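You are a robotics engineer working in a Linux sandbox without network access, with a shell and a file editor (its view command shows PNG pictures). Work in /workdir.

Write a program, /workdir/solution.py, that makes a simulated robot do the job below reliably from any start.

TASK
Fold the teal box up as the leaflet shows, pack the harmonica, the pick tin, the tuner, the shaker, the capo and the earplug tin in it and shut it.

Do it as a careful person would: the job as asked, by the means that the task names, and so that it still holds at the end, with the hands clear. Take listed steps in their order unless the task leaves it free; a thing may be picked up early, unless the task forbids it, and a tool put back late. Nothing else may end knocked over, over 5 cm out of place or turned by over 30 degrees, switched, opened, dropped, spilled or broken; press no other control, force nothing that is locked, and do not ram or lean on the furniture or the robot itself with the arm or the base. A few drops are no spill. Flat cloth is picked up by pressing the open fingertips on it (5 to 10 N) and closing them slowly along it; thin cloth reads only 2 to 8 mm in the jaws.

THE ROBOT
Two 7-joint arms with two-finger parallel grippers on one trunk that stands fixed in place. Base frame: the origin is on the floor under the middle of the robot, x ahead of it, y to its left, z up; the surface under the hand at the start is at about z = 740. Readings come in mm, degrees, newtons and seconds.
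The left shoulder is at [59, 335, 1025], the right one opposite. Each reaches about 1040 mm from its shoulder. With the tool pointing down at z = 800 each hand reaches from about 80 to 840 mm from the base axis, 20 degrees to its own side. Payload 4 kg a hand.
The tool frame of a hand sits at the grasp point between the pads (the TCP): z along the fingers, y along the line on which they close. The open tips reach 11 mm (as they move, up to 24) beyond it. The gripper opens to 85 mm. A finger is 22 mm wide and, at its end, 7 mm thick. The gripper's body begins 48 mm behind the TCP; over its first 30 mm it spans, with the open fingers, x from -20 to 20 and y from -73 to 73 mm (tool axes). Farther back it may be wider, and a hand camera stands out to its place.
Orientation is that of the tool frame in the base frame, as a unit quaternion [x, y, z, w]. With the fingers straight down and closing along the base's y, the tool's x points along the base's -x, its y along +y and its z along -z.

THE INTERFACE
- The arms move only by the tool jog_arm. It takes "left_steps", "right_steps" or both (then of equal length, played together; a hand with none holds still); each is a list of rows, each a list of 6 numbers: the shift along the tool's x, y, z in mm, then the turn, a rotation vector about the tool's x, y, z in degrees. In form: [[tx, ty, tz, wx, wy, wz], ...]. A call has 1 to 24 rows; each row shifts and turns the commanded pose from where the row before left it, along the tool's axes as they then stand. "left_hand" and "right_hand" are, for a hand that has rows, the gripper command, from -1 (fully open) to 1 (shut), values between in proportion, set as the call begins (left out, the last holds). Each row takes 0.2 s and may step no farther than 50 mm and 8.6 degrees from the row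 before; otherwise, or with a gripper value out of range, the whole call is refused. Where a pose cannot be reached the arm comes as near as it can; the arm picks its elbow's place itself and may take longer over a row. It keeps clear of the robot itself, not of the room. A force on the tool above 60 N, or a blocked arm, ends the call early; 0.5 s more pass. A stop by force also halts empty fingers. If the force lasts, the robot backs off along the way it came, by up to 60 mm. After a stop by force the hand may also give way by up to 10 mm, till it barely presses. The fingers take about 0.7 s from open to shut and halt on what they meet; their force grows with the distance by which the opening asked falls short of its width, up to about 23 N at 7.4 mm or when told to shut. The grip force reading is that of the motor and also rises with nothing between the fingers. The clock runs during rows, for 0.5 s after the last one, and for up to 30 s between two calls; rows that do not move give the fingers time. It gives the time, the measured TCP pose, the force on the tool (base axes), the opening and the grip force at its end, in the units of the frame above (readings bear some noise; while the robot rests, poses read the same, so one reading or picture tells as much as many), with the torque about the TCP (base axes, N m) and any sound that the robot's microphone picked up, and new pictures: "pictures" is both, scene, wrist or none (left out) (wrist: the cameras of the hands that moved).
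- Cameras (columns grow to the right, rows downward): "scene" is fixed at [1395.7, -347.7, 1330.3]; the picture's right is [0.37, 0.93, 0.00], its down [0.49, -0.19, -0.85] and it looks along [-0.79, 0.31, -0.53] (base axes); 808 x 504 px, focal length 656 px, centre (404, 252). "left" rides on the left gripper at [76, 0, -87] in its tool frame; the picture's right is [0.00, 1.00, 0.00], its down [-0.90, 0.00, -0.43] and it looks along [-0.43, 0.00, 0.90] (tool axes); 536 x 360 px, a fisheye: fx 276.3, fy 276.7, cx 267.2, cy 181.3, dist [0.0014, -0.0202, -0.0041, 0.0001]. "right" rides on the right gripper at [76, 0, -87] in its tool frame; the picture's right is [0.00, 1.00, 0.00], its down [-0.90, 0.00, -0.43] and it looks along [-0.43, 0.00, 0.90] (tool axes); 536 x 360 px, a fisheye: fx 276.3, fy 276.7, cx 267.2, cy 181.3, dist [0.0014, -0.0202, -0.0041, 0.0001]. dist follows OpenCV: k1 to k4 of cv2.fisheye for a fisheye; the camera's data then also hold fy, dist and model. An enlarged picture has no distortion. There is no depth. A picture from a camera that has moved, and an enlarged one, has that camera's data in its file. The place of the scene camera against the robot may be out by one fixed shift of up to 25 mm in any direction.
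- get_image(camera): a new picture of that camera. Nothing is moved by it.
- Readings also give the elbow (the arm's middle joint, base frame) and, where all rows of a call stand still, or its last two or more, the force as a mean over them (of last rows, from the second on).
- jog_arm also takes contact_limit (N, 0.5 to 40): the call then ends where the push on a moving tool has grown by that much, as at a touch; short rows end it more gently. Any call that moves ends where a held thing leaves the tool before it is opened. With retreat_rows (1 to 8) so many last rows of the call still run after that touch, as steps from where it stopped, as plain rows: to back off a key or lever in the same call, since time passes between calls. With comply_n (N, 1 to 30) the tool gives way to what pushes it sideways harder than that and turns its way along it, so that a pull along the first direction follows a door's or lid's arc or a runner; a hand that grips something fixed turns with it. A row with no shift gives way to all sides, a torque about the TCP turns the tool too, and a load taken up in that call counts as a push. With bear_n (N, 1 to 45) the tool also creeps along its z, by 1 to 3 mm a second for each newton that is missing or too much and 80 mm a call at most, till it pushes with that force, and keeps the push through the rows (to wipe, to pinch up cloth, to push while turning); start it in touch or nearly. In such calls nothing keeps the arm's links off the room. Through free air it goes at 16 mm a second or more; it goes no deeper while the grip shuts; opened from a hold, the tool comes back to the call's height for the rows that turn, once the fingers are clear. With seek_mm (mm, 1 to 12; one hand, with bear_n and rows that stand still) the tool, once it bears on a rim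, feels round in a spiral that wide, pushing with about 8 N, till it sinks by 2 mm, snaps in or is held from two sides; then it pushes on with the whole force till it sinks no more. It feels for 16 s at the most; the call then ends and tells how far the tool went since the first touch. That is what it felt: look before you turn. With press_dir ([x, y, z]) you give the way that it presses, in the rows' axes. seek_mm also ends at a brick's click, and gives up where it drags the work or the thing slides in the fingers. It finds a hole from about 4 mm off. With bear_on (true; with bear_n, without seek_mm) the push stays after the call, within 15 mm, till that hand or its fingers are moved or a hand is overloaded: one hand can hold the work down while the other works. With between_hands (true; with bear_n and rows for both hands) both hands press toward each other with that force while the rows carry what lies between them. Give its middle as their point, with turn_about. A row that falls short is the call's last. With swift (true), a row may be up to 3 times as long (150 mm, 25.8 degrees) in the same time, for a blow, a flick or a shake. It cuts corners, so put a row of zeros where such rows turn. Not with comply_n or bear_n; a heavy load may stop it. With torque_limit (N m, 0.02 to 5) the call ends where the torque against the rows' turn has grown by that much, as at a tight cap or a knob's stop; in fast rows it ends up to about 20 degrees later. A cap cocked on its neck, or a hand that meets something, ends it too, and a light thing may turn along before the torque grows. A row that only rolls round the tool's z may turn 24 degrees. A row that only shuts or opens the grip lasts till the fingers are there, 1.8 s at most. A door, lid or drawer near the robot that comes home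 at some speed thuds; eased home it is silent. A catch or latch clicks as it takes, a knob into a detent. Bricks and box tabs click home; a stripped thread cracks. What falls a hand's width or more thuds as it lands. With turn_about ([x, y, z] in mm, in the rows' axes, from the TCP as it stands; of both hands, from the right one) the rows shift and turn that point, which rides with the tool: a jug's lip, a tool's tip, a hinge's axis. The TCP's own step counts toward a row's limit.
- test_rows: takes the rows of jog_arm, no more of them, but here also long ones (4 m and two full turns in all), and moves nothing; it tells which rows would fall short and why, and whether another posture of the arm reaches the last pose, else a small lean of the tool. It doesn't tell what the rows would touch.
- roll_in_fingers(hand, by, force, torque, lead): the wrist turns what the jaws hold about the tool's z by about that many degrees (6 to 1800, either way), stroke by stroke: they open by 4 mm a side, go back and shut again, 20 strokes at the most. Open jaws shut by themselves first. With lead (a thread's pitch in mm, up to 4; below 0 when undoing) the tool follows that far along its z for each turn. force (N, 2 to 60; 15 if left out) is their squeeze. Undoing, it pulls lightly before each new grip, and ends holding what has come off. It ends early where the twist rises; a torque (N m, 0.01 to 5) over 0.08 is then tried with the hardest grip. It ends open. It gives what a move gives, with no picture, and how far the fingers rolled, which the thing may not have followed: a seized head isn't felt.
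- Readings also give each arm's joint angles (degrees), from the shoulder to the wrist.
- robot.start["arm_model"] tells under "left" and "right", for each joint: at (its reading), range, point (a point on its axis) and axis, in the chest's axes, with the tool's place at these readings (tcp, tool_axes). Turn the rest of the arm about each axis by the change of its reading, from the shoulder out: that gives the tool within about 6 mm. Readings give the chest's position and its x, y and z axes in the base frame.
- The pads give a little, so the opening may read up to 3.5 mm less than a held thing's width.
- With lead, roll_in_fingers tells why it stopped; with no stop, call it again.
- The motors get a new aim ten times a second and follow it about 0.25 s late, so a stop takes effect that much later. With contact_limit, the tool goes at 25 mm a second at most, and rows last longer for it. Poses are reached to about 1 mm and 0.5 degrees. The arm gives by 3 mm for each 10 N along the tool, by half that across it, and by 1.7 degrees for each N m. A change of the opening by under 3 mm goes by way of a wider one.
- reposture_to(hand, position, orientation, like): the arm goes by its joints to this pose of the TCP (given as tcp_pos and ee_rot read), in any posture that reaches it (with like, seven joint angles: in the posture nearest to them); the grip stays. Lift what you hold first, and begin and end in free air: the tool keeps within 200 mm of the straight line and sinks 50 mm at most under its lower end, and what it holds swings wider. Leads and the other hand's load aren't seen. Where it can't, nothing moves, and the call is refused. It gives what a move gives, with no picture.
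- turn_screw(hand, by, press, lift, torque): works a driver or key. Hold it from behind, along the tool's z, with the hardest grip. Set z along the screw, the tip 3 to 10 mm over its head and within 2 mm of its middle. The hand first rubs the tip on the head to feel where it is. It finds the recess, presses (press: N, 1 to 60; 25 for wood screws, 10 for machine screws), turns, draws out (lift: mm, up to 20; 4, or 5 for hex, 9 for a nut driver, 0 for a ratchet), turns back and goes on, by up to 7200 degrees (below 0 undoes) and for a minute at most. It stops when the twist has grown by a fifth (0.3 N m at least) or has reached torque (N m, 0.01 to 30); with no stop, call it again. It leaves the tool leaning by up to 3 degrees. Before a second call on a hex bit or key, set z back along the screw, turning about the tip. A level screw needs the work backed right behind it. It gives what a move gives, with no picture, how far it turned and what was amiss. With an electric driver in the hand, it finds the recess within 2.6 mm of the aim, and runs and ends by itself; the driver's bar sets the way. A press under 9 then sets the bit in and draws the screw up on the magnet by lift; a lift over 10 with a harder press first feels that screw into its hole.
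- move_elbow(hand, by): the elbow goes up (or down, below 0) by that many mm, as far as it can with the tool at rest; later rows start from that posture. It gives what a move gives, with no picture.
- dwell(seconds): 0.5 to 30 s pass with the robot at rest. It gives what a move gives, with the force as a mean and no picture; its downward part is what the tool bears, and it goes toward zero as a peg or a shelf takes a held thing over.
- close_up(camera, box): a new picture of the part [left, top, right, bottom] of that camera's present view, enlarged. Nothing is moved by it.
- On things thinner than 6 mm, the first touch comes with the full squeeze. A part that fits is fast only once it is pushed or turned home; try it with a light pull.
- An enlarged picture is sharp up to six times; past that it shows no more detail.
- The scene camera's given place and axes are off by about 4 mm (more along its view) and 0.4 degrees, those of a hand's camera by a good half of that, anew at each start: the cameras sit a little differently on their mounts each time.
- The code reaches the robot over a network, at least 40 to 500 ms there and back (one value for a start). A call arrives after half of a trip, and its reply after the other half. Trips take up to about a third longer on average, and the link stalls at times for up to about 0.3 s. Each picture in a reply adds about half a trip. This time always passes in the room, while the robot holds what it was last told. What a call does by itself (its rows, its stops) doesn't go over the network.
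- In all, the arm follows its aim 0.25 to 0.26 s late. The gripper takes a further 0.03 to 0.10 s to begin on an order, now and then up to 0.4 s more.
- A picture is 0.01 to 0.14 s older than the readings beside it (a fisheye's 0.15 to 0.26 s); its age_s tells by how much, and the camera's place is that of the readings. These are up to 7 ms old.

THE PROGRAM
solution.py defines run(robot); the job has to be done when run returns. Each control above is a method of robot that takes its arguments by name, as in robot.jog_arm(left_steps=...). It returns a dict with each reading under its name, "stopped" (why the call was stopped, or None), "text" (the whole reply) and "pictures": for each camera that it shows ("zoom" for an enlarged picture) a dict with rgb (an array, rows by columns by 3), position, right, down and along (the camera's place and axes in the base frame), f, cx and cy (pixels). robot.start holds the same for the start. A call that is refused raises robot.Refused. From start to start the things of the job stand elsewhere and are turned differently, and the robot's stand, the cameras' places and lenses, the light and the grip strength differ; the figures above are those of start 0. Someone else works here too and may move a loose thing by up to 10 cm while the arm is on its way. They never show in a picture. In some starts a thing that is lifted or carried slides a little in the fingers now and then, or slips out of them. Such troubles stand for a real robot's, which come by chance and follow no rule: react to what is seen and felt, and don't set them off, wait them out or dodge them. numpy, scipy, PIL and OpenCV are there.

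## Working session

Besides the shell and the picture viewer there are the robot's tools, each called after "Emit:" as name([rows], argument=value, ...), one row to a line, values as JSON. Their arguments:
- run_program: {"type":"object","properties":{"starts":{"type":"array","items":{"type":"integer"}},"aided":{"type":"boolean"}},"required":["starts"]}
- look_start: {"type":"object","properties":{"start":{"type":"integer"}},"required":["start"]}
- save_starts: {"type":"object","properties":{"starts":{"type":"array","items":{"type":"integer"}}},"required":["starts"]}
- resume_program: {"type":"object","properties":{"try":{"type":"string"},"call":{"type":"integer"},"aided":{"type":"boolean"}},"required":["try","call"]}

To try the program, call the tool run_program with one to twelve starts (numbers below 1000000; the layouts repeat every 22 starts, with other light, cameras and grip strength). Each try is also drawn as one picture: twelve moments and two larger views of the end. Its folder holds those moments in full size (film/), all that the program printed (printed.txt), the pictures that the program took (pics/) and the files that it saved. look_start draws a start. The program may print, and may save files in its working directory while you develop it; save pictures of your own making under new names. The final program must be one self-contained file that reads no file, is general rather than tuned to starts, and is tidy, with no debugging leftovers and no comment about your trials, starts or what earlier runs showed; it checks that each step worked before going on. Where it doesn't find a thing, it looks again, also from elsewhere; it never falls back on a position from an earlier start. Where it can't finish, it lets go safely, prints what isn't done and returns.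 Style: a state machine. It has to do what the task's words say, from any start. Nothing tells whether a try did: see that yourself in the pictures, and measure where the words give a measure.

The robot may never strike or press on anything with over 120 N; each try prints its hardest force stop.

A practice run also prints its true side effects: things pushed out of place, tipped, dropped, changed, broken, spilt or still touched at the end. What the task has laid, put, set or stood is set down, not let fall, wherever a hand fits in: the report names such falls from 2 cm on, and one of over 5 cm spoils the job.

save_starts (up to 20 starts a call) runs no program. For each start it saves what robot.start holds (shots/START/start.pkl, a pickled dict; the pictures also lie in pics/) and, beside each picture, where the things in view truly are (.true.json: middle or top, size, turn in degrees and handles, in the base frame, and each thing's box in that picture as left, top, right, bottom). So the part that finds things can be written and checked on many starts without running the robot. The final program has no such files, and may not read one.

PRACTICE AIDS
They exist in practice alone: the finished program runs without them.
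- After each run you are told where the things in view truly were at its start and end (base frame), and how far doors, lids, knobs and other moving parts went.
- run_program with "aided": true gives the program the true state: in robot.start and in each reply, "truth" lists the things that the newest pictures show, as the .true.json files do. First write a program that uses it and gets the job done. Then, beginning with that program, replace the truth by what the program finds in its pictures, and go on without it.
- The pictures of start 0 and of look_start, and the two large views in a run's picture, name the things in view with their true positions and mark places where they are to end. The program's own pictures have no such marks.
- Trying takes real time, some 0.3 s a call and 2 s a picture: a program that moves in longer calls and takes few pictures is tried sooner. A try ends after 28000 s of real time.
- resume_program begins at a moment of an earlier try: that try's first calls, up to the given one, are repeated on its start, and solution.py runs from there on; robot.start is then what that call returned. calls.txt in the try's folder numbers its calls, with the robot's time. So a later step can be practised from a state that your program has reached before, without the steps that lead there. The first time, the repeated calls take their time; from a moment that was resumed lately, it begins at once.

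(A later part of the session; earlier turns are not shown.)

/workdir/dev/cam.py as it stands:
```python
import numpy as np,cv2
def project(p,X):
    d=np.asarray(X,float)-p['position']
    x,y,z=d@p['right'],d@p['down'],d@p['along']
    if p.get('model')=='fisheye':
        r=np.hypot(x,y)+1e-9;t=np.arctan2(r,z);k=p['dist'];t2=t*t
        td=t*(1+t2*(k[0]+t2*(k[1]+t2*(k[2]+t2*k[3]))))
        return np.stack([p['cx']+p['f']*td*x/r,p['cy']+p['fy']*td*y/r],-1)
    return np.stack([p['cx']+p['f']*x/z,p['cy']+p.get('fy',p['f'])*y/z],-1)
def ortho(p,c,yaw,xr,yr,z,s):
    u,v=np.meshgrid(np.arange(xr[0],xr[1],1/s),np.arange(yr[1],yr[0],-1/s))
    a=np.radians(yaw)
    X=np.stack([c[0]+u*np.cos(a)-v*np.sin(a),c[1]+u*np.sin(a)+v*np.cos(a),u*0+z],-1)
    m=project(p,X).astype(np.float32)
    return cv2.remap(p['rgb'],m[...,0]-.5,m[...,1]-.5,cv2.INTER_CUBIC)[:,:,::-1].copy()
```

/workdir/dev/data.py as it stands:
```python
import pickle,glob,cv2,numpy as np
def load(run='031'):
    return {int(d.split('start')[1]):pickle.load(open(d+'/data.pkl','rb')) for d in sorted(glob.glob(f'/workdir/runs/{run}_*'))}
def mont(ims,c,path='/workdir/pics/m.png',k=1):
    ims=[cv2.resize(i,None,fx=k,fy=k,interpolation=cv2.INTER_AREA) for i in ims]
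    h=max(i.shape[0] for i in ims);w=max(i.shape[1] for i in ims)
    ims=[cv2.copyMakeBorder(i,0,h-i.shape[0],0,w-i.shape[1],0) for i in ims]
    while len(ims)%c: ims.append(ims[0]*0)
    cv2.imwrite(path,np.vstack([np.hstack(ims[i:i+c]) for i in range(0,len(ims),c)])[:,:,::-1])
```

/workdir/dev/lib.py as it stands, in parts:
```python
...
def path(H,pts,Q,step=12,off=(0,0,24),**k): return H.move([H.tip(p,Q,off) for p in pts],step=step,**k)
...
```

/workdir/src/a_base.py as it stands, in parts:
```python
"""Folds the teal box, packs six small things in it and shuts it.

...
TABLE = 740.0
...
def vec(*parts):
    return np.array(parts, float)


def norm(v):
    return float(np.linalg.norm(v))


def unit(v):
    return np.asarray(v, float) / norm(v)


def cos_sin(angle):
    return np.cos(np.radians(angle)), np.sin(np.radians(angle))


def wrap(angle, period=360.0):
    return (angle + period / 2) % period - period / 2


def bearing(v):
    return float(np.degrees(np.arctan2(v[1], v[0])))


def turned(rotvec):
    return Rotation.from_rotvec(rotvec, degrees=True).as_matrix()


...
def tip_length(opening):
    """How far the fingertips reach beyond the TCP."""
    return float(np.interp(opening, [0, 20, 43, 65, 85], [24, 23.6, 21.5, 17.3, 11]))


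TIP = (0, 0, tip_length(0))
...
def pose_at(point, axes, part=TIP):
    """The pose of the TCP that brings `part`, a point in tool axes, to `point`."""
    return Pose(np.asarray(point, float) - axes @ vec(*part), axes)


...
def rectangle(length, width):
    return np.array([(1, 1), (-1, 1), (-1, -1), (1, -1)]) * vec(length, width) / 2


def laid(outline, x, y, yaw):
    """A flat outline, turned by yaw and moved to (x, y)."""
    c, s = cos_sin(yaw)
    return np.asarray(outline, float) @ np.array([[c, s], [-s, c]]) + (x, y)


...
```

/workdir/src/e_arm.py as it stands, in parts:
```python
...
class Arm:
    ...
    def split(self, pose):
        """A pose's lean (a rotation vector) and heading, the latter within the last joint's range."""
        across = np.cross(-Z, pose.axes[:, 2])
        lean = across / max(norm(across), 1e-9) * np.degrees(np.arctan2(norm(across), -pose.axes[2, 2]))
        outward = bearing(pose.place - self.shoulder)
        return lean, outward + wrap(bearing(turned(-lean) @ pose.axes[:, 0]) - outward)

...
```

View /workdir/pics/m.png

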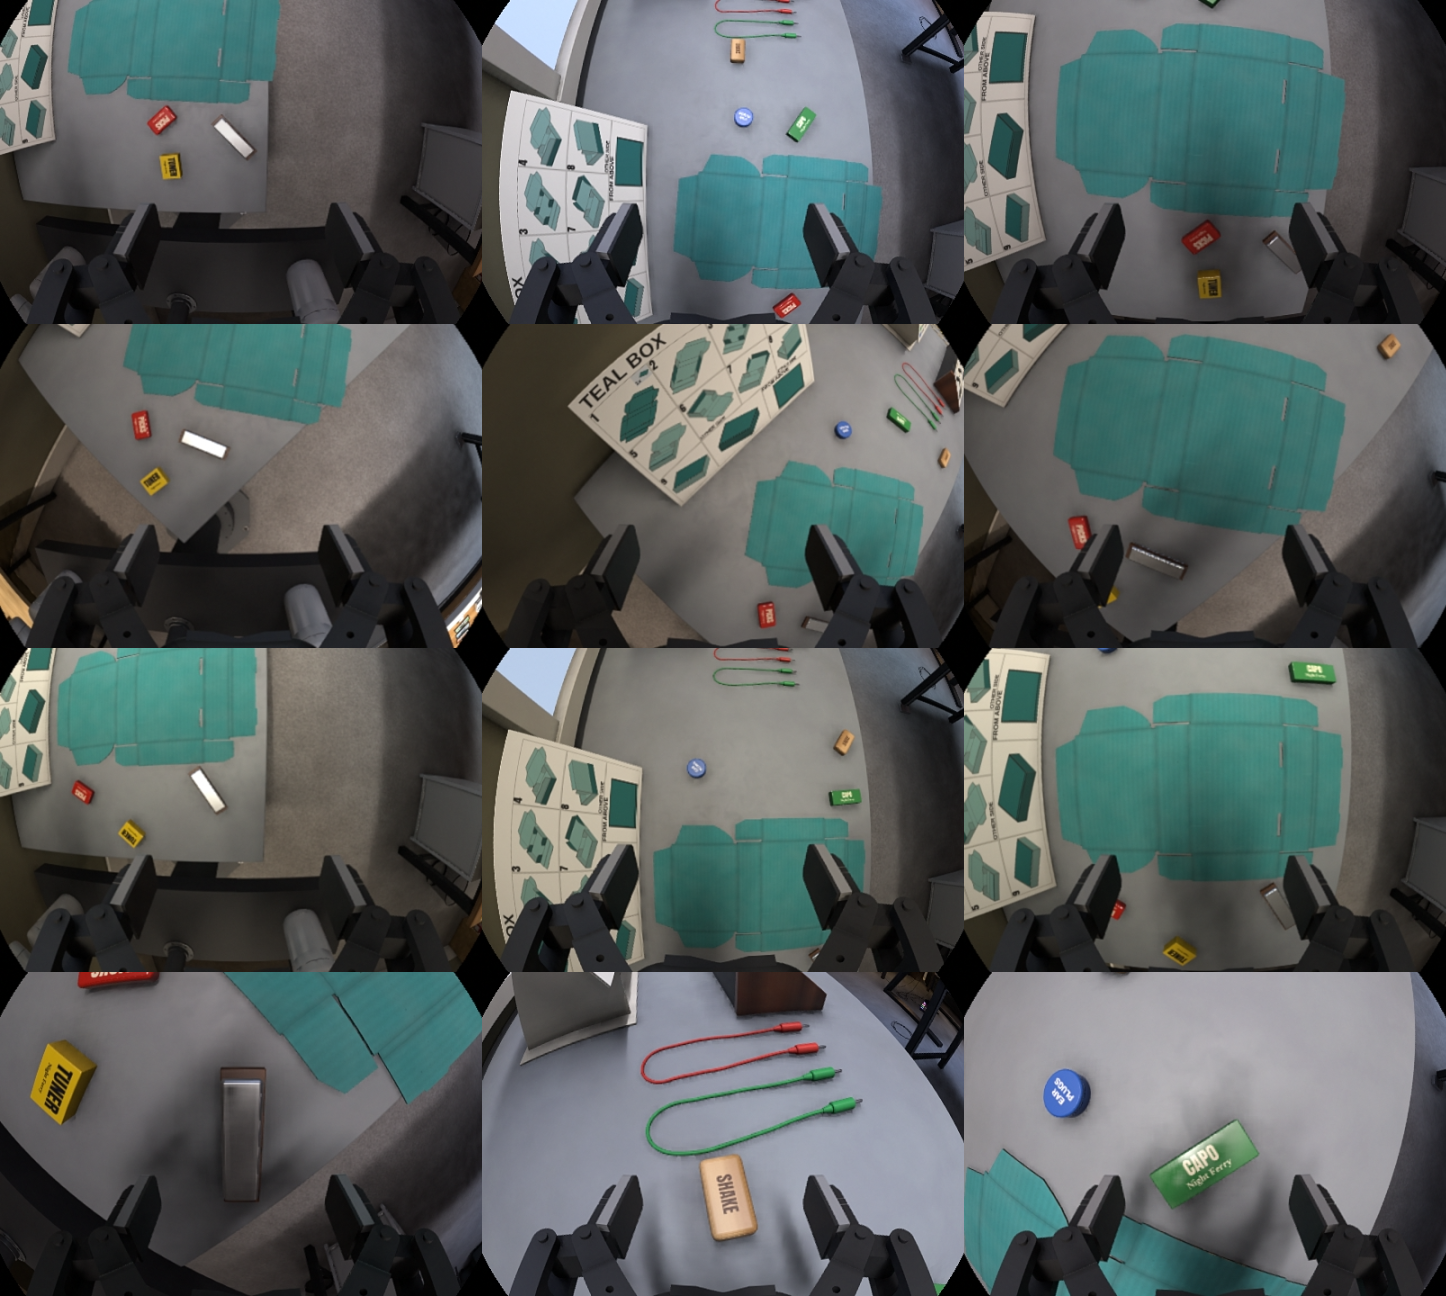

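```bash
cd /workdir; python3 - <<'EOF'
import sys;sys.path.insert(0,'/workdir/dev')
from data import *
from cam import *
D=load()
ims=[]
for n,ss in (('harmonica',(22,23,27,30,31,33,37,38)),('pick tin',(22,27,31,38)),('tuner',(23,30,37,39)),('shaker',(27,30,38,40)),('capo',(23,27,37,39)),('earplug tin',(22,27,30,38))):
    for s in ss:
        tag,c,p,T,_=[d for d in D[s] if d[0]=='hover '+n][0]
        x,y=project(p,T[n]['centre']).astype(int);ims.append(p['rgb'][max(0,y-90):y+90,max(0,x-90):x+90])
for s in (22,27,31,38):
    tag,c,p,T,_=D[s][4];x,y=project(p,T['harmonica']['centre']).astype(int);ims.append(cv2.resize(p['rgb'][max(0,y-45):y+45,x-45:x+45],None,fx=2,fy=2))
mont(ims,8)
EOF
```

```text
(no output)
```

View /workdir/pics/m.png

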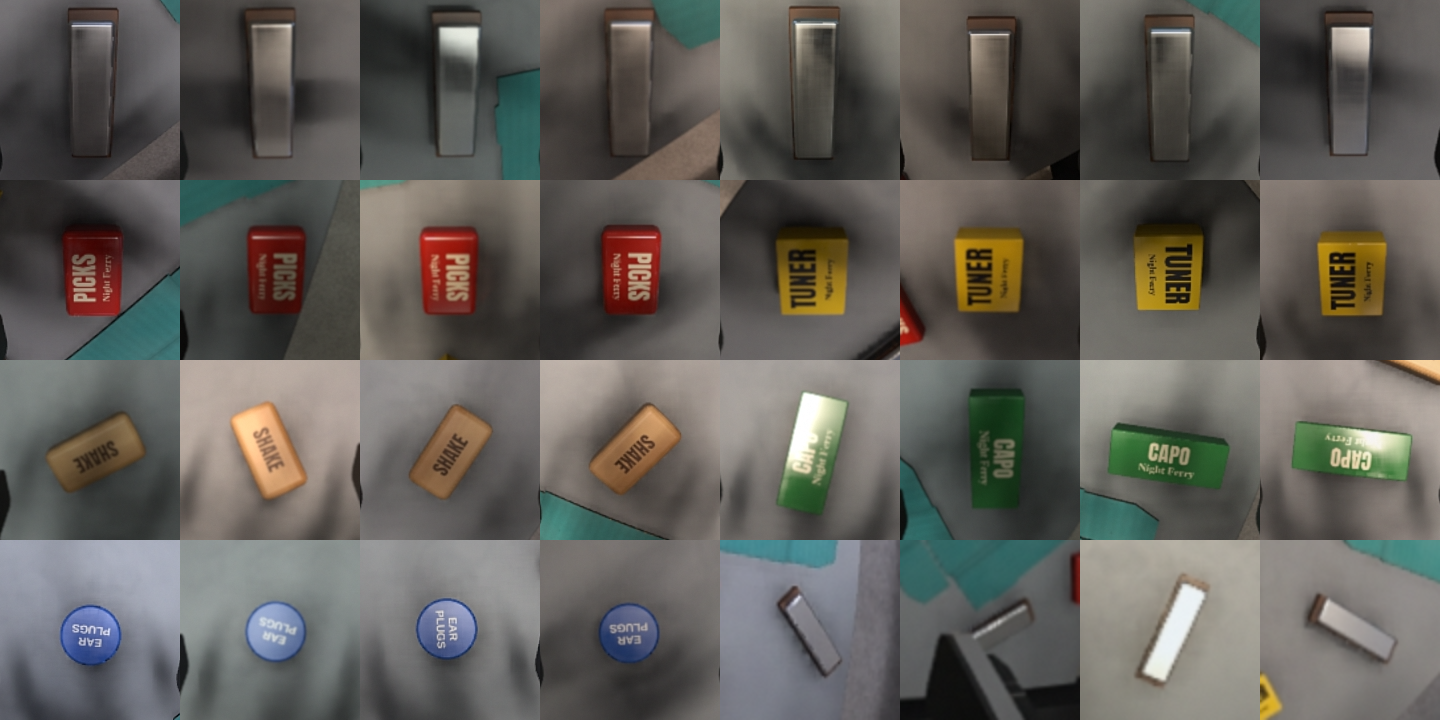

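```bash
cd /workdir; cat > src/b_view.py <<'EOF'
# ---------------------------------------------------------------- pictures

def corners_of(*ranges):
    return np.array(list(itertools.product(*ranges)), float)


def hand_blocks(opening):
    """Blocks, in tool axes, that enclose a hand: the fingers, their links, the body and the camera."""
    half, tip = opening / 2, tip_length(opening)
    blocks = []
    for s in (1, -1):
        blocks.append(corners_of((-13, 13), (s * (half - 2), s * (half + 12)), (tip + 2, tip - 45)))
        blocks.append(np.vstack([corners_of((-20, 20), (s * (half - 2), s * (half + 30)), [tip - 38]),
                                 corners_of((-20, 20), (0, s * 76), [-62])]))
    return blocks + [corners_of((-55, 48), (-48, 48), (-80, -330)), corners_of((0, 100), (-50, 50), (-82, -172))]


class View:
    """A picture with its camera. `mount` is the camera's offset (shift, turn) from its given place."""

    def __init__(self, picture, mount, blocks):
        self.picture, self.mount = picture, mount
        self.position = vec(*picture["position"])
        self.axes = np.array([picture[key] for key in ("right", "down", "along")], float)
        rgb = picture["rgb"].astype(np.float32)
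        grey = rgb[(np.ptp(rgb, axis=2) < 0.25 * rgb.max(2)) & (rgb.max(2) > 50)]
        if len(grey) > 2000:
            rgb /= np.median(grey / grey.mean(1, keepdims=True), 0)
        self.rgb = rgb
        self.teal = (rgb[..., 1:].min(2) - rgb[..., 0]) / (rgb.max(2) + rgb[..., 0] + 12)
        self.clear = self.unhidden(blocks)
        self.cache = {}

    def unhidden(self, blocks):
        """1 where the picture shows the room, 0 where it shows the robot or lies outside the lens."""
        hidden = cv2.erode((self.picture["rgb"].max(2) < 3).astype(np.uint8), np.ones((5, 5)))
        hidden = cv2.dilate(hidden, np.ones((13, 13)))
        for block in blocks:
            points = np.vstack([k * block[:, None] + (1 - k) * block for k in (0.25, 0.5)]).reshape(-1, 3)
            points = points[(points - self.position) @ self.axes[2] > 10]
            if len(points) > 2:
                cv2.fillConvexPoly(hidden, cv2.convexHull(self.project(points).clip(-9e3, 9e3).astype(np.int32)), 1)
        hidden[:2] = hidden[-2:] = hidden[:, :2] = hidden[:, -2:] = 1
        return 1 - hidden.astype(np.float32)

    def project(self, points):
        p = self.picture
        local = ((points - self.position) @ self.axes.T - self.mount[:3]) @ turned(self.mount[3:])
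        if p.get("model") == "fisheye":
            radius = np.hypot(local[..., 0], local[..., 1]) + 1e-9
            angle = np.arctan2(radius, local[..., 2])
            scale = angle * np.polyval([*p["dist"][::-1], 1], angle ** 2) / radius
        else:
            scale = 1 / np.maximum(local[..., 2], 1)
        return local[..., :2] * scale[..., None] * (p["f"], p.get("fy", p["f"])) + (p["cx"] - 0.5, p["cy"] - 0.5)

    def scale_at(self, points):
        """Pixels per mm."""
        return self.picture["f"] / np.linalg.norm(points - self.position, axis=-1)

    @staticmethod
    def sample(image, pixels):
        rows = pixels.reshape(-1, pixels.shape[-2], 2).astype(np.float32)
        return cv2.remap(image, rows, None, cv2.INTER_LINEAR).reshape(pixels.shape[:-1] + image.shape[2:])

    def contrast(self, blur=0.0):
        """Brightness and two colour differences, on a scale that does not depend on the light."""
        if blur not in self.cache:
            mix = np.array([[1 / 3, 1 / 3, 1 / 3], [1, -1, 0], [0.5, 0.5, -1]], np.float32)
            image = np.log(self.rgb + 12) @ mix.T
            self.cache[blur] = cv2.GaussianBlur(image, (0, 0), blur) if blur else image
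        return self.cache[blur]

    def coloured(self, paint):
        """1 where the picture has the hue and the saturation of `paint`."""
        if paint not in self.cache:
            hue, saturation, value = cv2.split(cv2.cvtColor(cv2.GaussianBlur(self.rgb, (0, 0), 0.6), cv2.COLOR_RGB2HSV))
            fits = (abs(wrap(hue - paint.hue)) < paint.spread) & (value > 18)
            self.cache[paint] = (fits & (saturation > paint.palest) & (saturation <= paint.deepest)).astype(np.float32)
        return self.cache[paint]


CELL = 2.5
MAP = np.stack([*np.meshgrid(np.arange(120, 1150, CELL), np.arange(-750, 700, CELL), indexing="ij")], -1)


def map_points(height):
    return np.dstack([MAP, np.full(MAP.shape[:2], TABLE + height)])


def from_above(views, feature, height):
    """The mean of a feature over the views, on the map of a level plane; also, where any view sees it."""
    total = seen = 0
    for view in views:
        pixels = view.project(map_points(height))
        clear = view.sample(view.clear, pixels)
        total, seen = total + clear * view.sample(feature(view), pixels), seen + clear
    return total / np.maximum(seen, 1), seen > 0.5
EOF
cat > src/c_box.py <<'EOF'
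# ---------------------------------------------------------------- the box

CARD = 3.0
Panel = namedtuple("Panel", "parent hinge outward outline cut")


def cut_out_panels():
    """The flat blank. `cut` lists the outline's edges that are cut, the others being creases."""
    def across(parent, half, cut):
        outline = np.array(half + [(-u, v) for u, v in half[::-1]], float)
        mirrored = [len(outline) - 2 - i for i in cut]
        return Panel(parent, vec(0, half[0][1], 0), np.sign(half[0][1]) * Y, outline, sorted({*cut, *mirrored}))

    panels = {
        "floor": across(None, [(96.5, -71.5), (96.5, 71.5)], []),
        "front wall": across("floor", [(97.8, -71.5), (97.8, -118.7)], [0]),
        "wall top": across("front wall", [(93.5, -118.7), (93.5, -125.2)], []),
        "inner wall": across("wall top", [(93, -125.2), (91, -169), (70, -169), (69, -172), (37, -172), (36, -169)],
                             [0, 1, 3, 5]),
        "back wall": across("floor", [(97.8, 71.5), (97.8, 118.6)], [0]),
        "lid": across("back wall", [(91.9, 118.6), (91.9, 251.6)], []),
        "flap": across("lid", [(86.5, 251.6), (75, 290)], [0, 1]),
    }
    for s, name in SIDES.items():
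        for part, parent, hinge, outward, outline, cut in (
            ("side", "floor", (96.5, 0), s * X, [(96.5, -68.2), (143.7, -68.2), (143.7, 68.2), (96.5, 68.2)], [1]),
            ("front ear", name + " side", (0, -68.2), -Y,
             [(142, -68.2), (142, -108), (131.5, -127), (99.5, -127), (99.5, -68.2)], [0, 1, 2, 3]),
            ("back ear", name + " side", (0, 68.2), Y,
             [(142, 68.2), (142, 103), (131.5, 122.5), (99.5, 122.5), (99.5, 68.2)], [0, 1, 2, 3]),
            ("wing", "lid", (91.9, 0), s * X,
             [(91.9, 124.5), (110, 134), (123, 149), (130.7, 167), (130.7, 229.5), (91.9, 244.5)], [0, 1, 2, 3, 4]),
        ):
            panels[f"{name} {part}"] = Panel(parent, vec(s * hinge[0], hinge[1], 0), outward,
                                             np.array(outline) * (s, 1), cut)
    return panels


def edge_samples(panel):
    """Points along a panel's cut edges, each with the direction of the edge and the way out of the panel."""
    outline = np.c_[panel.outline, np.full(len(panel.outline), CARD / 2)]
    sense = np.sign(cv2.contourArea(panel.outline.astype(np.float32), oriented=True))
    samples = []
    for i in panel.cut:
        start, run = outline[i], outline[i + 1] - outline[i]
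        count = max(2, int(norm(run) / 5))
        samples += [(start + (k + 0.5) / count * run, unit(run), sense * np.cross(unit(run), Z)) for k in range(count)]
    return np.array(samples).reshape(-1, 3, 3)


SIDES = {-1: "near", 1: "far"}
PANELS = cut_out_panels()
EDGES = {name: edge_samples(panel) for name, panel in PANELS.items()}
EDGE_OWNER = np.concatenate([[name] * len(samples) for name, samples in EDGES.items()])
FLAT_OUTLINE = cv2.convexHull(np.vstack([p.outline for p in PANELS.values()]).astype(np.float32))[:, 0].astype(float)
TEAL = 0.11


class Box:
    """Where the box lies (x, y, yaw) and how far each panel is folded."""

    def __init__(self, x, y, yaw):
        self.state = dict(dict.fromkeys(PANELS, 0.0), x=x, y=y, yaw=yaw)

    def __getitem__(self, key):
        return self.state[key]

    @property
    def place(self):
        return self["x"], self["y"], self["yaw"]

    @property
    def axes(self):
        return turned(self["yaw"] * Z)

    def point(self, local):
        return vec(self["x"], self["y"], TABLE) + np.asarray(local, float) @ self.axes.T

    def local(self, point):
        return (point - vec(self["x"], self["y"], TABLE)) @ self.axes

    def pose(self, local, axes, part=TIP):
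        """The pose that brings a part of the tool to a point; the point and the axes are in the box frame."""
        return pose_at(self.point(local), self.axes @ axes, part)

    def frames(self):
        """For each panel, the turn and shift that take it from the flat blank to where it is."""
        frames = {"floor": (self.axes, self.point((0, 0, 0)))}
        for name, panel in PANELS.items():
            if panel.parent:
                axes, origin = frames[panel.parent]
                fold, hinge = turned(np.cross(panel.outward, Z) * self[name]), panel.hinge + CARD / 2 * Z
                frames[name] = (axes @ fold, origin + axes @ (hinge - fold @ hinge))
        return frames

    def edges(self):
        """Middle, direction, way out and face normal of every edge sample."""
        parts = []
        for name, (axes, origin) in self.frames().items():
            samples = np.concatenate([EDGES[name], np.tile(Z, (len(EDGES[name]), 1, 1))], 1) @ axes.T
            samples[:, 0] += origin
            parts.append(samples)
        return np.concatenate(parts).transpose(1, 0, 2)

    def hides(self, points, eye):
        """Which of the points lie behind a panel."""
        hidden = np.zeros(len(points), bool)
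        for name, (axes, origin) in self.frames().items():
            start, rays = (points - origin) @ axes - CARD / 2 * Z, (eye - points) @ axes
            rays /= np.linalg.norm(rays, axis=1, keepdims=True)
            distance = -start[:, 2] / (rays[:, 2] + 1e-9)
            hit, outline = (start + distance[:, None] * rays)[:, :2], PANELS[name].outline
            hidden |= (distance > 3) & (hit > outline.min(0) - 1).all(1) & (hit < outline.max(0) + 1).all(1)
        return hidden

    def rims(self, view, edges):
        """Where the teal faces end in a view: points, their pixels and the outward normals there."""
        middle, along, outward, normal = edges
        face = normal * np.sign(((view.position - middle) * normal).sum(1, keepdims=True))
        points = middle + CARD / 2 * face
        pixels = view.project(points)
        across = (view.project(points + along) - pixels)[:, ::-1] * (1, -1)
        across *= np.sign((across * (view.project(points + outward - 0.2 * face) - pixels)).sum(1, keepdims=True))
        return points, pixels, across / (np.linalg.norm(across, axis=1, keepdims=True) + 1e-9)

    def find_rims(self, view, edges, span):
        """Looks for the end of the teal within `span` mm of each edge sample."""
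        points, pixels, across = self.rims(view, edges)
        limit = span * view.scale_at(points) + 1
        steps = np.arange(-np.ceil(limit.max()) - 2, np.ceil(limit.max()) + 2.1, 0.5)
        line = pixels[:, None] + steps[:, None] * across[:, None]
        profile, clear = view.sample(view.teal, line), view.sample(view.clear, line)
        inside, outside, steps = profile[:, :-6], profile[:, 6:], steps[3:-3]
        drop = profile[:, 2:-4] - profile[:, 4:-2]
        fits = (inside > TEAL) & (outside < 0.6 * inside) & (abs(steps) < limit[:, None]) & (clear[:, 6:] > 0.99)
        best = np.argmax(drop * fits / (1 + (steps / limit[:, None]) ** 2), 1).clip(2, len(steps) - 3)
        rows, near = np.arange(len(points)), best[:, None] + np.arange(-2, 3)
        weight = drop[rows[:, None], near].clip(1e-6) ** 2
        offset = (weight * steps[near]).sum(1) / weight.sum(1)
        visible = ~self.hides(points, view.position) & (view.sample(view.clear, pixels) > 0.99)
        return fits[rows, best] & visible, visible, pixels + offset[:, None] * across, across

    def fit(self, views, folds=(), spans=(8, 4, 2), calibrate=False):
        """Fits the place, the given folds and, if asked, the cameras' mounts to the edges in the views.

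        Gives the share of the visible edges that were found.
        """
        unknowns = [(self.state, key, spread) for key, spread in (("x", 5), ("y", 5), ("yaw", 3))]
        unknowns += [(self.state, name, 6) for name in folds]
        if calibrate:
            for mount in {id(view.mount): view.mount for view in views}.values():
                unknowns += [(mount, i, 4 if i < 3 else 0.4) for i in range(6)]
        spreads = vec(*(spread for _, _, spread in unknowns))
        change = np.zeros(len(unknowns))
        for span in spans:
            edges = self.edges()
            found = [self.find_rims(view, edges, span) for view in views]
            lifts = [self.rims(view, edges)[0] - edges[0] for view in views]

            def misses():
                middle = self.edges()[0]
                return np.concatenate([((target - view.project(middle + lift)) * across).sum(1)[good]
                                       for view, lift, (good, _, target, across) in zip(views, lifts, found)])

            miss, slopes = misses(), []
            for store, key, _ in unknowns:
                store[key] += 0.05
                slopes.append((miss - misses()) / 0.05)
                store[key] -= 0.05
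            slopes, step = np.array(slopes), np.zeros(len(unknowns))
            for tolerance in (span, span / 2, span / 4, 0.5, 0.5):
                weighted = slopes * 0.5 / (1 + ((miss - step @ slopes) / tolerance) ** 2)
                step = np.linalg.solve(weighted @ slopes.T + np.diag(spreads ** -2.0),
                                       weighted @ miss - change / spreads ** 2)
            change += step
            for (store, key, _), amount in zip(unknowns, step):
                store[key] += amount
        return sum(good.sum() for good, *_ in found) / (sum(visible.sum() for _, visible, *_ in found) + 10)

    def measure(self, views, name, low, high, also=()):
        """Sets a fold to the angle at which its cut edges, and those of the panels `also`, show best."""
        mine = np.isin(EDGE_OWNER, [name, *also])
        angles, scores = np.arange(low, high + 1, 1.5), []
        for angle in angles:
            self.state[name] = angle
            scores.append(self.edge_score(views, mine))
        self.state[name] = float(angles[np.argmax(scores)])
        return max(scores)

    def edge_score(self, views, chosen):
        """How plainly the chosen edge samples show where they should, from 0 to 1."""
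        edges, total, count = self.edges()[:, chosen], 0.0, 8.0
        for view in views:
            points, pixels, across = self.rims(view, edges)
            inside, outside = (view.sample(view.teal, pixels + k * across) for k in (-1.3, 1.3))
            weight = view.sample(view.clear, pixels) * ~self.hides(points, view.position)
            total += weight @ ((inside > TEAL) * ((inside - outside) / (0.6 * inside.clip(TEAL))).clip(0, 1))
            count += weight.sum()
        return total / count


def find_blank(views):
    """Matches the flat blank's shape to the teal on the table. Gives the box, or None."""
    teal, seen = from_above(views, lambda view: (view.teal > TEAL).astype(np.float32), CARD)
    evidence = np.pad(((2 * teal - 1) * seen)[::2, ::2].astype(np.float32), 66)
    best = (0.0, None)
    for yaw in range(-180, 180, 3):
        shape = np.zeros((133, 133), np.float32)
        for panel in PANELS.values():
            cv2.fillPoly(shape, [np.rint(laid(panel.outline, 0, 0, yaw)[:, ::-1] / (2 * CELL) + 66).astype(np.int32)], 1)
        pattern = 2 * shape - cv2.dilate(shape, np.ones((7, 7)))
        match = cv2.matchTemplate(evidence, pattern, cv2.TM_CCORR) / abs(pattern).sum()
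        i, j = np.unravel_index(match.argmax(), match.shape)
        if match[i, j] > best[0]:
            best = (match[i, j], Box(*MAP[2 * i, 2 * j], float(yaw)))
    return best[1] if best[0] > 0.5 else None
EOF
cat > dev/ld.py <<'EOF'
import sys,glob;sys.path.insert(0,'/workdir/dev')
from data import *
for f in sorted(glob.glob('/workdir/src/*.py')): exec(compile(open(f).read(),f,'exec'))
np.set_printoptions(suppress=True,precision=2,linewidth=200)
def mkview(d,mounts):
    tag,c,p,T,h=d
    bl=[b@h[0][1].T+h[0][0] for b in hand_blocks(h[1])[:4]] if h else []
    return View(p,mounts[c],bl)
def draw(v,box,k=2):
    im=cv2.resize(v.picture['rgb'],None,fx=k,fy=k);im[cv2.resize(v.clear,None,fx=k,fy=k)<.5]//=2
    e=box.edges();pts,px,_=box.rims(v,e);g,vis,t,a=box.find_rims(v,e,2)
    for p,gg,vv in zip(px,g,vis):
        if vv: cv2.circle(im,tuple(int(x) for x in (p+.5)*k),1,(255,255,0) if gg else (255,0,0),-1)
    return im
EOF
cat > dev/t1.py <<'EOF'
from ld import *
import time
D=load();res=[];M={}
for s,ds in D.items():
    mounts={c:np.zeros(6) for c in('left','right','scene')}
    t0=time.time()
    V=[mkview(d,mounts) for d in ds if d[0] in('near','far')]
    box=find_blank(V);c=box.place;t1=time.time()
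    box.fit(V,spans=(14,8,4));c2=box.place
    V+=[mkview(d,mounts) for d in ds if d[0]=='cal' or d[:2]==('start','scene')]
    q=box.fit(V,spans=(12,8,4,2,2),calibrate=True)
    T=ds[0][3]['teal box'];tr=vec(*T['centre'][:2],T['yaw'])
    print(s,vec(*c)-tr,vec(*c2)-tr,vec(*box.place)-tr,round(q,2),mounts['left'],mounts['scene'],round(t1-t0,1),round(time.time()-t1,1));M[s]=(mounts,box.place)
    for v in V[5:]:
        e=box.edges();g,vis,t,a=box.find_rims(v,e,4);p,px,_=box.rims(v,e)
        k=((v.project(p+e[2])-px)*a).sum(1)
        res.append(np.where(g,((t-px)*a).sum(1)/k,np.nan))
pickle.dump(M,open('/workdir/dev/mounts.pkl','wb'))
r=np.nanmedian(res,0)
for n in PANELS:
    if (EDGE_OWNER==n).any(): print(n,r[EDGE_OWNER==n].round(1))
EOF
cd dev; python3 t1.py 2>&1 | grep -v Warn
```

```text
22 [-3.  0. -1.] [-0.34 -0.48  0.01] [-0.37  0.22 -0.09] 0.95 [ 0.04 -1.5  -0.06 -0.02 -0.13  0.  ] [ 3.8  -0.11 14.05 -0.12  0.51 -0.23] 0.5 0.7
23 [-2.  2. -1.] [-1.94  1.09  0.12] [-1.28 -1.22 -0.13] 0.9 [ 3.62 -1.62 -2.42  0.11 -0.1   0.2 ] [ 5.19  1.18  3.73 -0.07  0.08  0.22] 0.4 0.7
27 [-1. -1. -1.] [-0.2  -1.75 -0.05] [-0.28 -0.01  0.03] 0.88 [-2.8  -1.64 -0.53 -0.14  0.2   0.01] [-5.45  3.   12.19 -0.23 -0.47  0.08] 0.4 0.7
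30 [1. 1. 0.] [1.44 1.68 0.23] [0.55 0.22 0.52] 0.91 [ 1.41  1.08 -0.32 -0.06  0.13 -0.07] [-9.26  2.88  3.61  0.07 -0.53 -0.08] 0.4 0.7
31 [ 1. -2. -1.] [ 0.37 -0.29  0.14] [-0.26  0.51  0.23] 0.95 [-1.34  0.78  2.53  0.   -0.03 -0.25] [ 2.69  2.26  3.87 -0.01 -0.14 -0.28] 0.4 0.7
33 [3. 3. 0.] [0.71 1.44 0.61] [ 0.02 -0.15  0.24] 0.94 [-0.63 -3.42 -3.88 -0.09  0.03  0.06] [ 5.3  -0.39  7.98  0.01  0.17 -0.12] 0.4 0.7
35 [-2. -1. -1.] [ 0.06 -0.25  0.29] [-0.16 -0.3   0.21] 0.94 [-0.56 -0.85  3.39 -0.01 -0.12  0.07] [ 7.21  5.18  7.54 -0.42  0.58  0.06] 0.4 0.7
37 [-2.  1. -1.] [-0.61  1.   -0.57] [-0.09 -0.8  -0.37] 0.84 [ 1.78  2.51  2.48  0.1  -0.02  0.09] [-1.39 -3.01  2.82  0.38 -0.39  0.12] 0.4 0.7
38 [ 2. -4.  1.] [ 0.04 -0.5   0.12] [-0.24 -0.42  0.15] 0.93 [ 0.73  0.86  3.31  0.05 -0.17  0.11] [ 5.43 -4.29 17.46 -0.25  0.04  0.07] 0.4 0.7
39 [0. 0. 0.] [-1.25  0.1  -0.16] [-0.41  0.44 -0.12] 0.93 [-1.96 -0.9  -1.23 -0.    0.16 -0.03] [-0.03 -1.75 15.79 -0.13 -0.29  0.1 ] 0.4 0.7
40 [-2. -3.  0.] [-0.12 -2.05 -0.05] [ 0.32 -0.48 -0.16] 0.91 [-0.52  0.59 -4.22  0.32 -0.06 -0.  ] [ 5.5  -0.06 13.41 -0.09  0.26 -0.14] 0.4 0.7
43 [-1. -6. -1.] [-0.76 -3.05 -0.27] [-0.13 -1.02 -0.3 ] 0.95 [ 0.24  0.61  3.11  0.03 -0.19 -0.06] [ 0.48 -2.55  7.41  0.29 -0.57  0.24] 0.4 0.7
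front wall [-1.6 -1.  -1.  -1.2 -1.  -1.  -1.3 -1.2 -1.4 -0.9 -0.8 -0.8 -0.6 -0.7 -0.5 -0.7 -0.7 -1.2]
inner wall [ 0.1  0.1  0.1  0.  -0.  -0.  -0.1 -0.2  0.9  1.   1.   1.   0.9  0.9  1.   1.   0.9  0.8  1.   1.   1.1  1.   1.   1.1  1.   1.   1.1  1.   1.   1.   1.   1.1  1.   1.1  1.1  1.1  1.   1.   1.1
  1.1  1.2  1.3 -0.1 -0.1 -0.1 -0.1 -0.   0.1  0.1  0.2]
back wall [-2.  -1.8 -1.7 -1.8 -1.8 -1.8 -1.8 -1.8 -2.  -1.7 -1.5 -1.5 -1.4 -1.5 -1.5 -1.5 -1.5 -1.5]
flap [0.6 0.3 0.6 0.2 0.2 0.2 0.2 0.1 0.1 0.2 0.2 0.2 0.2 0.2 0.2 0.3 0.3 0.4 0.3 0.6 0.4 0.4 0.3 0.3 0.8 0.7 0.3 0.3 0.3 0.3 0.3 0.5 0.7 0.3 0.4 0.4 0.3 0.2 0.1 0.2 0.2 0.1 0.3 0.6 0.4 0.6]
near side [-0.5 -0.5 -0.4 -0.4 -0.4 -0.4 -0.4 -0.4 -0.3 -0.4 -0.5 -0.4 -0.4 -0.4 -0.4 -0.4 -0.4 -0.4 -0.4 -0.3 -0.2 -0.4 -0.2 -0.2 -0.4 -0.4 -0.5]
near front ear [-0.6 -0.4 -0.5 -0.4 -0.2 -0.2 -0.2 -0.1  0.   0.1  0.5  0.7  0.8  0.7  0.6  0.8  0.8 -0.6 -0.9 -1.3 -1.3 -1.3 -1.1 -1.4 -1.3 -1.3 -1.  -0.7]
near back ear [-0.7 -0.7 -0.6 -0.6 -0.6 -0.6 -0.7 -0.5 -0.3 -0.1 -0.   0.   0.   0.   0.   0.  -0.6 -0.7 -0.6 -0.6 -0.6 -0.5 -0.6 -0.6 -0.6 -0.8]
near wing [-0.   1.1  0.9  0.  -0.6 -0.9 -1.7 -1.8 -1.2 -0.9 -0.2 -0.  -0.   0.  -0.  -0.  -0.  -0.  -0.   0.  -0.1 -0.1  0.3  0.4  0.7  0.8  0.8  0.8  0.8  0.7]
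far side [-0.7 -0.5 -0.6 -0.6 -0.5 -0.3 -0.3 -0.2 -0.2 -0.2 -0.2 -0.2 -0.2 -0.2 -0.2 -0.2 -0.3 -0.2 -0.2 -0.2 -0.3 -0.3 -0.5 -0.6 -0.6 -0.6 -0.6]
far front ear [-0.8 -0.7 -0.7 -0.7 -0.7 -0.7 -0.7 -0.7 -0.1 -0.1  0.1  0.3  0.7  0.7  0.7  0.7  0.8 -0.4 -0.9 -1.5 -1.6 -1.4 -1.2 -1.4 -1.6 -1.5 -1.3 -0.7]
far back ear [-0.7 -0.7 -0.7 -0.7 -0.6 -0.6 -0.6 -0.1 -0.  -0.   0.   0.1  0.1  0.1  0.1  0.1 -0.2 -0.3 -0.5 -0.5 -0.4 -0.3 -0.4 -0.4 -0.3 -0.4]
far wing [-0.1  0.8  0.6 -0.1 -0.8 -0.8 -1.6 -1.6 -1.2 -0.8 -0.   0.   0.  -0.   0.  -0.  -0.   0.   0.   0.  -0.  -0.1  0.2  0.4  0.5  0.8  0.9  0.8  0.8  0.9]
```

```bash
cd /workdir; python3 - <<'EOF'
s=open('src/c_box.py').read()
for a,b in [("(97.8, -71.5), (97.8, -118.7)","(96.8, -71.5), (96.8, -118.7)"),("(91, -169), (70, -169), (69, -172), (37, -172), (36, -169)","(91, -170), (70, -170), (69, -173), (37, -173), (36, -170)"),
("(97.8, 71.5), (97.8, 118.6)","(96.4, 71.5), (96.4, 118.6)"),("(143.7, -68.2), (143.7, 68.2)","(143.4, -68.2), (143.4, 68.2)"),
("[(142, -68.2), (142, -108), (131.5, -127), (99.5, -127), (99.5, -68.2)]","[(141.4, -68.2), (141.4, -109), (131.5, -127.7), (100.5, -127.7), (100.5, -68.2)]"),
("[(142, 68.2), (142, 103), (131.5, 122.5), (99.5, 122.5), (99.5, 68.2)]","[(141.4, 68.2), (141.4, 104), (131.5, 122.5), (100, 122.5), (100, 68.2)]"),
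("[(91.9, 124.5), (110, 134), (123, 149), (130.7, 167), (130.7, 229.5), (91.9, 244.5)]","[(91.9, 124.5), (103, 129), (120, 147), (130.7, 167.5), (130.7, 229.5), (91.9, 245.5)]"),("(86.5, 251.6), (75, 290)","(86.8, 251.6), (75.2, 290.3)")]:
    assert a in s;s=s.replace(a,b)
open('src/c_box.py','w').write(s)
EOF
cat > src/d_things.py <<'EOF'
# ---------------------------------------------------------------- the things and the table

Paint = namedtuple("Paint", "hue spread palest deepest")
Kind = namedtuple("Kind", "size corner paint")
KINDS = {
    "harmonica": Kind((100, 27, 20), 4, Paint(18, 20, 0.2, 0.7)),
    "pick tin": Kind((56, 34, 17), 4, Paint(2, 12, 0.5, 1)),
    "tuner": Kind((48, 38, 22), 1, Paint(49, 9, 0.6, 1)),
    "shaker": Kind((60, 32, 21), 7, Paint(30, 10, 0.3, 0.78)),
    "capo": Kind((74, 30, 19), 1, Paint(122, 28, 0.22, 1)),
    "earplug tin": Kind((39, 39, 19), 1, Paint(222, 16, 0.22, 1)),
}


class Thing:
    """A thing to pack. `size` is its length, width and height as it lies, `foot` its height over the table."""

    def __init__(self, name, place, size=None, foot=0.0):
        self.name, self.kind, self.foot = name, KINDS[name], foot
        self.place, self.size = vec(*place), size or self.kind.size
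        self.score = 0.0

    @property
    def round(self):
        return self.size[0] == self.size[1]

    @property
    def middle(self):
        return vec(*self.place[:2], TABLE + self.foot + self.size[2] / 2)

    def outline(self, place=None):
        shape = np.c_[cos_sin(np.arange(0, 360, 20))] * self.size[0] / 2 if self.round else rectangle(*self.size[:2])
        return laid(shape, *(self.place if place is None else place))

    def hull(self, yaw):
        """Points that span the thing's body, from its middle."""
        size, corner = vec(*self.size), self.kind.corner
        if self.kind.size[0] == self.kind.size[1]:
            ring = np.c_[cos_sin(np.arange(0, 360, 15))] * size[0] / 2
            points = np.vstack([np.insert(ring, size.argmin(), end * size.min() / 2, axis=1) for end in (-1, 1)])
        else:
            points = np.vstack([corners_of(*[(-1, 1)] * 3) * (size / 2 - 0.6 * corner * (1 - axis)) for axis in (X, Y, Z)])
        return points @ turned(yaw * Z).T

    def rim(self, view, yaw, count=48):
        """Points around the thing's silhouette in a view, from its middle, and the outward normals there."""
        hull = self.hull(yaw)
        pixels = view.project(self.middle + hull)
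        order = cv2.convexHull(pixels.astype(np.float32), returnPoints=False)[:, 0]
        following = np.roll(order, -1)
        runs = pixels[following] - pixels[order]
        lengths = np.linalg.norm(runs, axis=1) + 1e-9
        along = (np.arange(count) + 0.5) / count * lengths.sum()
        edge = np.searchsorted(lengths.cumsum(), along)
        left = ((lengths.cumsum()[edge] - along) / lengths[edge])[:, None]
        normals = (runs[:, ::-1] * (1, -1) / lengths[:, None])[edge]
        return left * hull[order[edge]] + (1 - left) * hull[following[edge]], normals

    def match(self, views, shifts, yaw, slack):
        """How well edges and colour fit the silhouette, within `slack` mm, for each shift of the thing."""
        total, count = 0.0, 6.0
        for view in views:
            points, normals = self.rim(view, yaw)
            pixels = view.project(self.middle + shifts[:, None] + points)
            scale = view.scale_at(self.middle)
            narrow, wide = normals * max(0.8, slack * scale), normals * max(1.3, (slack + 1) * scale)
            step = np.linalg.norm(view.sample(view.contrast(0.6), pixels + narrow)
                                  - view.sample(view.contrast(0.6), pixels - narrow), axis=-1)
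            painted = view.coloured(self.kind.paint)
            colour = view.sample(painted, pixels - wide) - view.sample(painted, pixels + wide)
            card = view.sample(view.teal, pixels - 2 * wide) > TEAL
            card = card * (1 - view.sample(painted, pixels - 2 * wide))
            clear = view.sample(view.clear, pixels)
            total = total + (clear * (0.65 * step ** 2 / (step ** 2 + 0.02) + 0.35 * colour - 0.6 * card)).sum(1)
            count = count + (0.9 * clear + 0.1 * (clear.max() > 0)).sum(1)
        return total / count

    def fit(self, views, reach, swing=90.0):
        """Moves the thing, by `reach` and `swing` at most, to where the views show it."""
        pitch, turn = min(4.0, reach / 2), min(9.0, swing / 2)
        while pitch > 0.3:
            steps = np.arange(-reach, reach + 0.01, pitch)
            shifts = corners_of(steps, steps, [0])
            yaws = self.place[2] + (vec(0) if self.round else np.arange(-swing, swing + 0.01, turn))
            scores = np.array([self.match(views, shifts, yaw, 0.7 * pitch) for yaw in yaws])
            i, j = np.unravel_index(scores.argmax(), scores.shape)
            self.place, self.score = vec(*(self.place[:2] + shifts[j, :2]), wrap(yaws[i], 180)), float(scores[i, j])
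            reach, swing, pitch, turn = 1.5 * pitch, 1.5 * turn, pitch / 2, turn / 2
        return self


def edginess(view):
    """1 at sharp edges that do not belong to the card."""
    step = np.linalg.norm(cv2.morphologyEx(view.contrast(0.6), cv2.MORPH_GRADIENT, np.ones((3, 3))), axis=2)
    return (step > 0.25) * (1 - cv2.dilate((view.teal > TEAL).astype(np.float32), np.ones((5, 5))))


def find_thing(name, views, allowed):
    """Looks for a thing wherever the map `allowed` is set. Gives the best fit, or None."""
    kind = KINDS[name]
    colour, _ = from_above(views, lambda view: view.coloured(kind.paint), kind.size[2] / 2)
    if name == "harmonica":
        edges, _ = from_above(views, edginess, kind.size[2] / 2)
        heat = ndimage.gaussian_filter(edges * (0.3 + colour) * allowed, 24 / CELL)
    else:
        heat = ndimage.gaussian_filter(colour * allowed, 12 / CELL)
    peaks = np.argwhere((heat == ndimage.maximum_filter(heat, 11)) & (heat > max(0.01, 0.4 * heat.max())))
    peaks = sorted(map(tuple, peaks), key=lambda peak: -heat[peak])[:3]
    fits = [Thing(name, (*MAP[peak], 0)).fit(views, 4 * (kind.size[0] // 12)) for peak in peaks]
    return max(fits, key=lambda thing: thing.score, default=None)


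class Table:
    """The free part of the table around the blank, bounded by the table's edges and the leaflet's foot."""

    def __init__(self, views, box):
        self.origin = vec(box["x"], box["y"])
        self.borders = []
        votes = [self.edge_votes(view) for view in views]
        found, seen = (sum(vote[i] for vote in votes) for i in (0, 1))
        strength = found / (seen + 150)
        strength = np.where(np.sum([vote[0] > 15 for vote in votes], 0) > 1, strength, 0)
        peaks = np.argwhere((strength > 0.2) & (strength == ndimage.maximum_filter(strength, (9, 9), mode="wrap")))
        for angle, ring in sorted(peaks.tolist(), key=lambda peak: peak[1]):
            normal = vec(*cos_sin(angle))
            if ring * CELL > 70 and all(normal @ other < 0.7 for other, _ in self.borders):
                self.borders.append((normal, ring * CELL))
        self.strength = strength

    def edge_votes(self, view):
        """For each line (direction, distance from the blank): how much of it is an edge, and how much is seen."""
        points = map_points(0)
        pixels = view.project(points)
        card = cv2.dilate((view.teal > TEAL).astype(np.float32), np.ones((7, 7)))
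        usable = (view.sample(view.clear * (1 - card), pixels) > 0.99) & (view.scale_at(points) > 0.3)
        usable = ndimage.binary_erosion(usable, iterations=3) & (np.linalg.norm(MAP - self.origin, axis=2) < 560)
        image = view.sample(view.contrast(), pixels)
        dx, dy = (ndimage.gaussian_filter(image, (1.3, 1.3, 0), order)[usable] for order in ((1, 0, 0), (0, 1, 0)))
        xx, yy, xy = (dx * dx).sum(1), (dy * dy).sum(1), (dx * dy).sum(1)
        facing = np.degrees(np.arctan2(2 * xy, xx - yy)) / 2
        power = np.hypot(xx - yy, 2 * xy)
        weight = power / (power + 0.025 ** 2)
        spots = MAP[usable] - self.origin
        found, seen = np.zeros((2, 360, 226))
        for angle in range(360):
            along = abs(wrap(facing - angle, 180)) < 10
            for tally, chosen, weights in ((found, spots[along], weight[along]), (seen, spots[::13], None)):
                rings = np.rint(chosen @ cos_sin(angle) / CELL).clip(0).astype(int)
                tally[angle] = np.bincount(rings, weights, 226)
        return ndimage.uniform_filter1d(found, 3), 13 * ndimage.uniform_filter1d(seen, 9)

    def margin(self, points):
        """How far inside the borders the points (x, y) lie."""
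        return np.min([distance - (points - self.origin) @ normal for normal, distance in self.borders], 0)
EOF
cat > dev/t2.py <<'EOF'
from ld import *
import time
D=load();M=pickle.load(open('/workdir/dev/mounts.pkl','rb'));ims=[]
for s,ds in D.items():
    mounts,pl=M[s];box=Box(*pl)
    V=[mkview(d,mounts) for d in ds if d[0] in('near','far') or d[:2]==('start','scene')]
    t0=time.time();tb=Table(V,box);t1=time.time()
    print(s,[(round(bearing(n)),d,round(tb.strength[round(bearing(n))%360,int(d/CELL)],2)) for n,d in tb.borders],round(t1-t0,1))
    im=np.dstack([from_above(V,lambda v:v.rgb[...,i],0)[0] for i in range(3)]).clip(0,255).astype(np.uint8)
    m=tb.margin(MAP);im[abs(m)<2]=(255,0,255);T=ds[6][3];o=''
    for n in KINDS:
        th=find_thing(n,V,(m>-10))
        e=th.place-vec(*T[n]['centre'][:2],T[n]['yaw']);e[2]=0 if th.round else wrap(e[2],180)
        o+=f'{n[:4]} {e.round(1)} {th.score:.2f} '
    print('  ',o,round(time.time()-t1,1))
    ims.append(im[::-1,::-1])
mont(ims,4,k=.65)
EOF
cd dev; python3 t1.py >/dev/null 2>&1; python3 t2.py | sed 's/np.float64//g; s/  */ /g'
```

```text
22 [(-90, 152.5, (0.57)), (89, 355.0, (0.31)), (180, 380.0, (0.38)), (3, 520.0, (0.33))] 2.0
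 harm [750.5 152. 51.6] 0.54 pick [ 0. 0.5 -0.9] 0.84 tune [-0.5 0.5 -0.6] 0.81 shak [-0.5 -0.5 -0.4] 0.85 capo [ 0. 1. -0.1] 0.85 earp [0.5 1. 0. ] 0.87 2.4
23 [(-90, 147.5, (0.62)), (88, 360.0, (0.34)), (179, 377.5, (0.45)), (3, 527.5, (0.39))] 2.1
 harm [416.5 279.5 89.8] 0.41 pick [-1.5 -0.5 0.8] 0.84 tune [-1. 0. 1.6] 0.78 shak [-1. 0.5 -0.4] 0.79 capo [-1.5 -0.5 -0.4] 0.77 earp [-0.5 0. 0. ] 0.79 2.3
27 [(-90, 182.5, (0.66)), (180, 287.5, (0.63)), (91, 327.5, (0.35)), (7, 542.5, (0.27))] 1.8
 harm [543.5 -12. 18.1] 0.37 pick [-1. 0. -0.6] 0.82 tune [-1.5 0. -0.4] 0.82 shak [-1. 1.5 0.2] 0.75 capo [-1. 1.5 0.1] 0.64 earp [0.5 1.5 0. ] 0.68 2.1
30 [(-90, 132.5, (0.61)), (87, 375.0, (0.33)), (-179, 380.0, (0.64)), (4, 522.5, (0.23))] 2.0
 harm [743. 163. 48.9] 0.49 pick [1. 0.5 0.9] 0.81 tune [ 1.5 0.5 -0.4] 0.76 shak [0.5 0.5 0.1] 0.81 capo [0.5 1. 1.2] 0.71 earp [1. 1.5 0. ] 0.83 2.4
31 [(-90, 215.0, (0.73)), (89, 310.0, (0.25)), (180, 390.0, (0.59)), (1, 505.0, (0.26))] 2.1
 harm [ 12. -244.5 19.6] 0.44 pick [-2. 1. 0.5] 0.76 tune [-2. 1. 0.] 0.83 shak [-0.5 1.5 -0.8] 0.68 capo [-1.5 1. -0.4] 0.78 earp [-0.5 1. 0. ] 0.78 2.4
33 [(-90, 175.0, (0.7)), (95, 340.0, (0.37)), (180, 390.0, (0.44)), (1, 485.0, (0.21))] 2.1
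 harm [684. -3. 37.2] 0.43 pick [-0.5 0.5 0. ] 0.89 tune [-0.5 1. -2.6] 0.78 shak [0. 0.5 0.2] 0.81 capo [-0.5 1. -0.6] 0.70 earp [0.5 0.5 0. ] 0.81 2.1
35 [(-90, 142.5, (0.62)), (91, 367.5, (0.32)), (-179, 375.0, (0.49)), (3, 522.5, (0.27))] 2.0
 harm [783. 8.5 -21.1] 0.53 pick [-0.5 1.5 0.6] 0.86 tune [-0.5 1. -0.2] 0.85 shak [-0.5 0. 0.1] 0.73 capo [-0.5 0.5 1. ] 0.85 earp [-2. -1. 0.] 0.71 2.3
37 [(-90, 192.5, (0.73)), (90, 327.5, (0.32)), (180, 355.0, (0.51)), (0, 520.0, (0.22))] 2.0
 harm [ 15.5 309.5 26.6] 0.39 pick [-0.5 0.5 1.5] 0.83 tune [-1. 0. -1.] 0.83 shak [-2. -1.5 2.2] 0.66 capo [-1.5 -1. -0.4] 0.65 earp [-1. 0. 0.] 0.77 2.2
38 [(-135, 167.5, (0.58)), (45, 352.5, (0.31)), (135, 420.0, (0.66)), (-40, 482.5, (0.23))] 1.9
 harm [ 23.5 123. -59.1] 0.46 pick [-1. 0. -0.1] 0.84 tune [-1.5 0.5 -0.2] 0.83 shak [-2. -0.5 0.9] 0.80 capo [0. 0.5 0.8] 0.81 earp [-0.5 0.5 0. ] 0.81 2.3
39 [(-90, 207.5, (0.67)), (89, 302.5, (0.21)), (180, 362.5, (0.52)), (0, 532.5, (0.28))] 1.9
 harm [738.5 127. 38.1] 0.52 pick [-1.5 1. 0.1] 0.87 tune [-1.5 1.5 -0.6] 0.80 shak [ 0. 2.5 -0.1] 0.77 capo [-0.5 1. 0. ] 0.79 earp [0. 1.5 0. ] 0.80 2.2
40 [(-90, 162.5, (0.66)), (90, 347.5, (0.31)), (180, 365.0, (0.58)), (4, 540.0, (0.31))] 1.9
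 harm [-73.5 131. -41.1] 0.46 pick [ 0. 0. -0.1] 0.85 tune [ 0. 0. -0.4] 0.81 shak [-1. -1. -0.5] 0.78 capo [-1.5 1. 0.9] 0.72 earp [-0.5 0.5 0. ] 0.79 2.1
43 [(-96, 122.5, (0.28)), (88, 372.5, (0.32)), (-179, 402.5, (0.52)), (4, 500.0, (0.2))] 1.9
 harm [673.5 167. -69.1] 0.49 pick [-1. 0. 0.2] 0.87 tune [-2. 0. -0.4] 0.83 shak [-1.5 0.5 -0.4] 0.81 capo [-0.5 0.5 -0.2] 0.79 earp [-1. 1. 0.] 0.82 2.3
```

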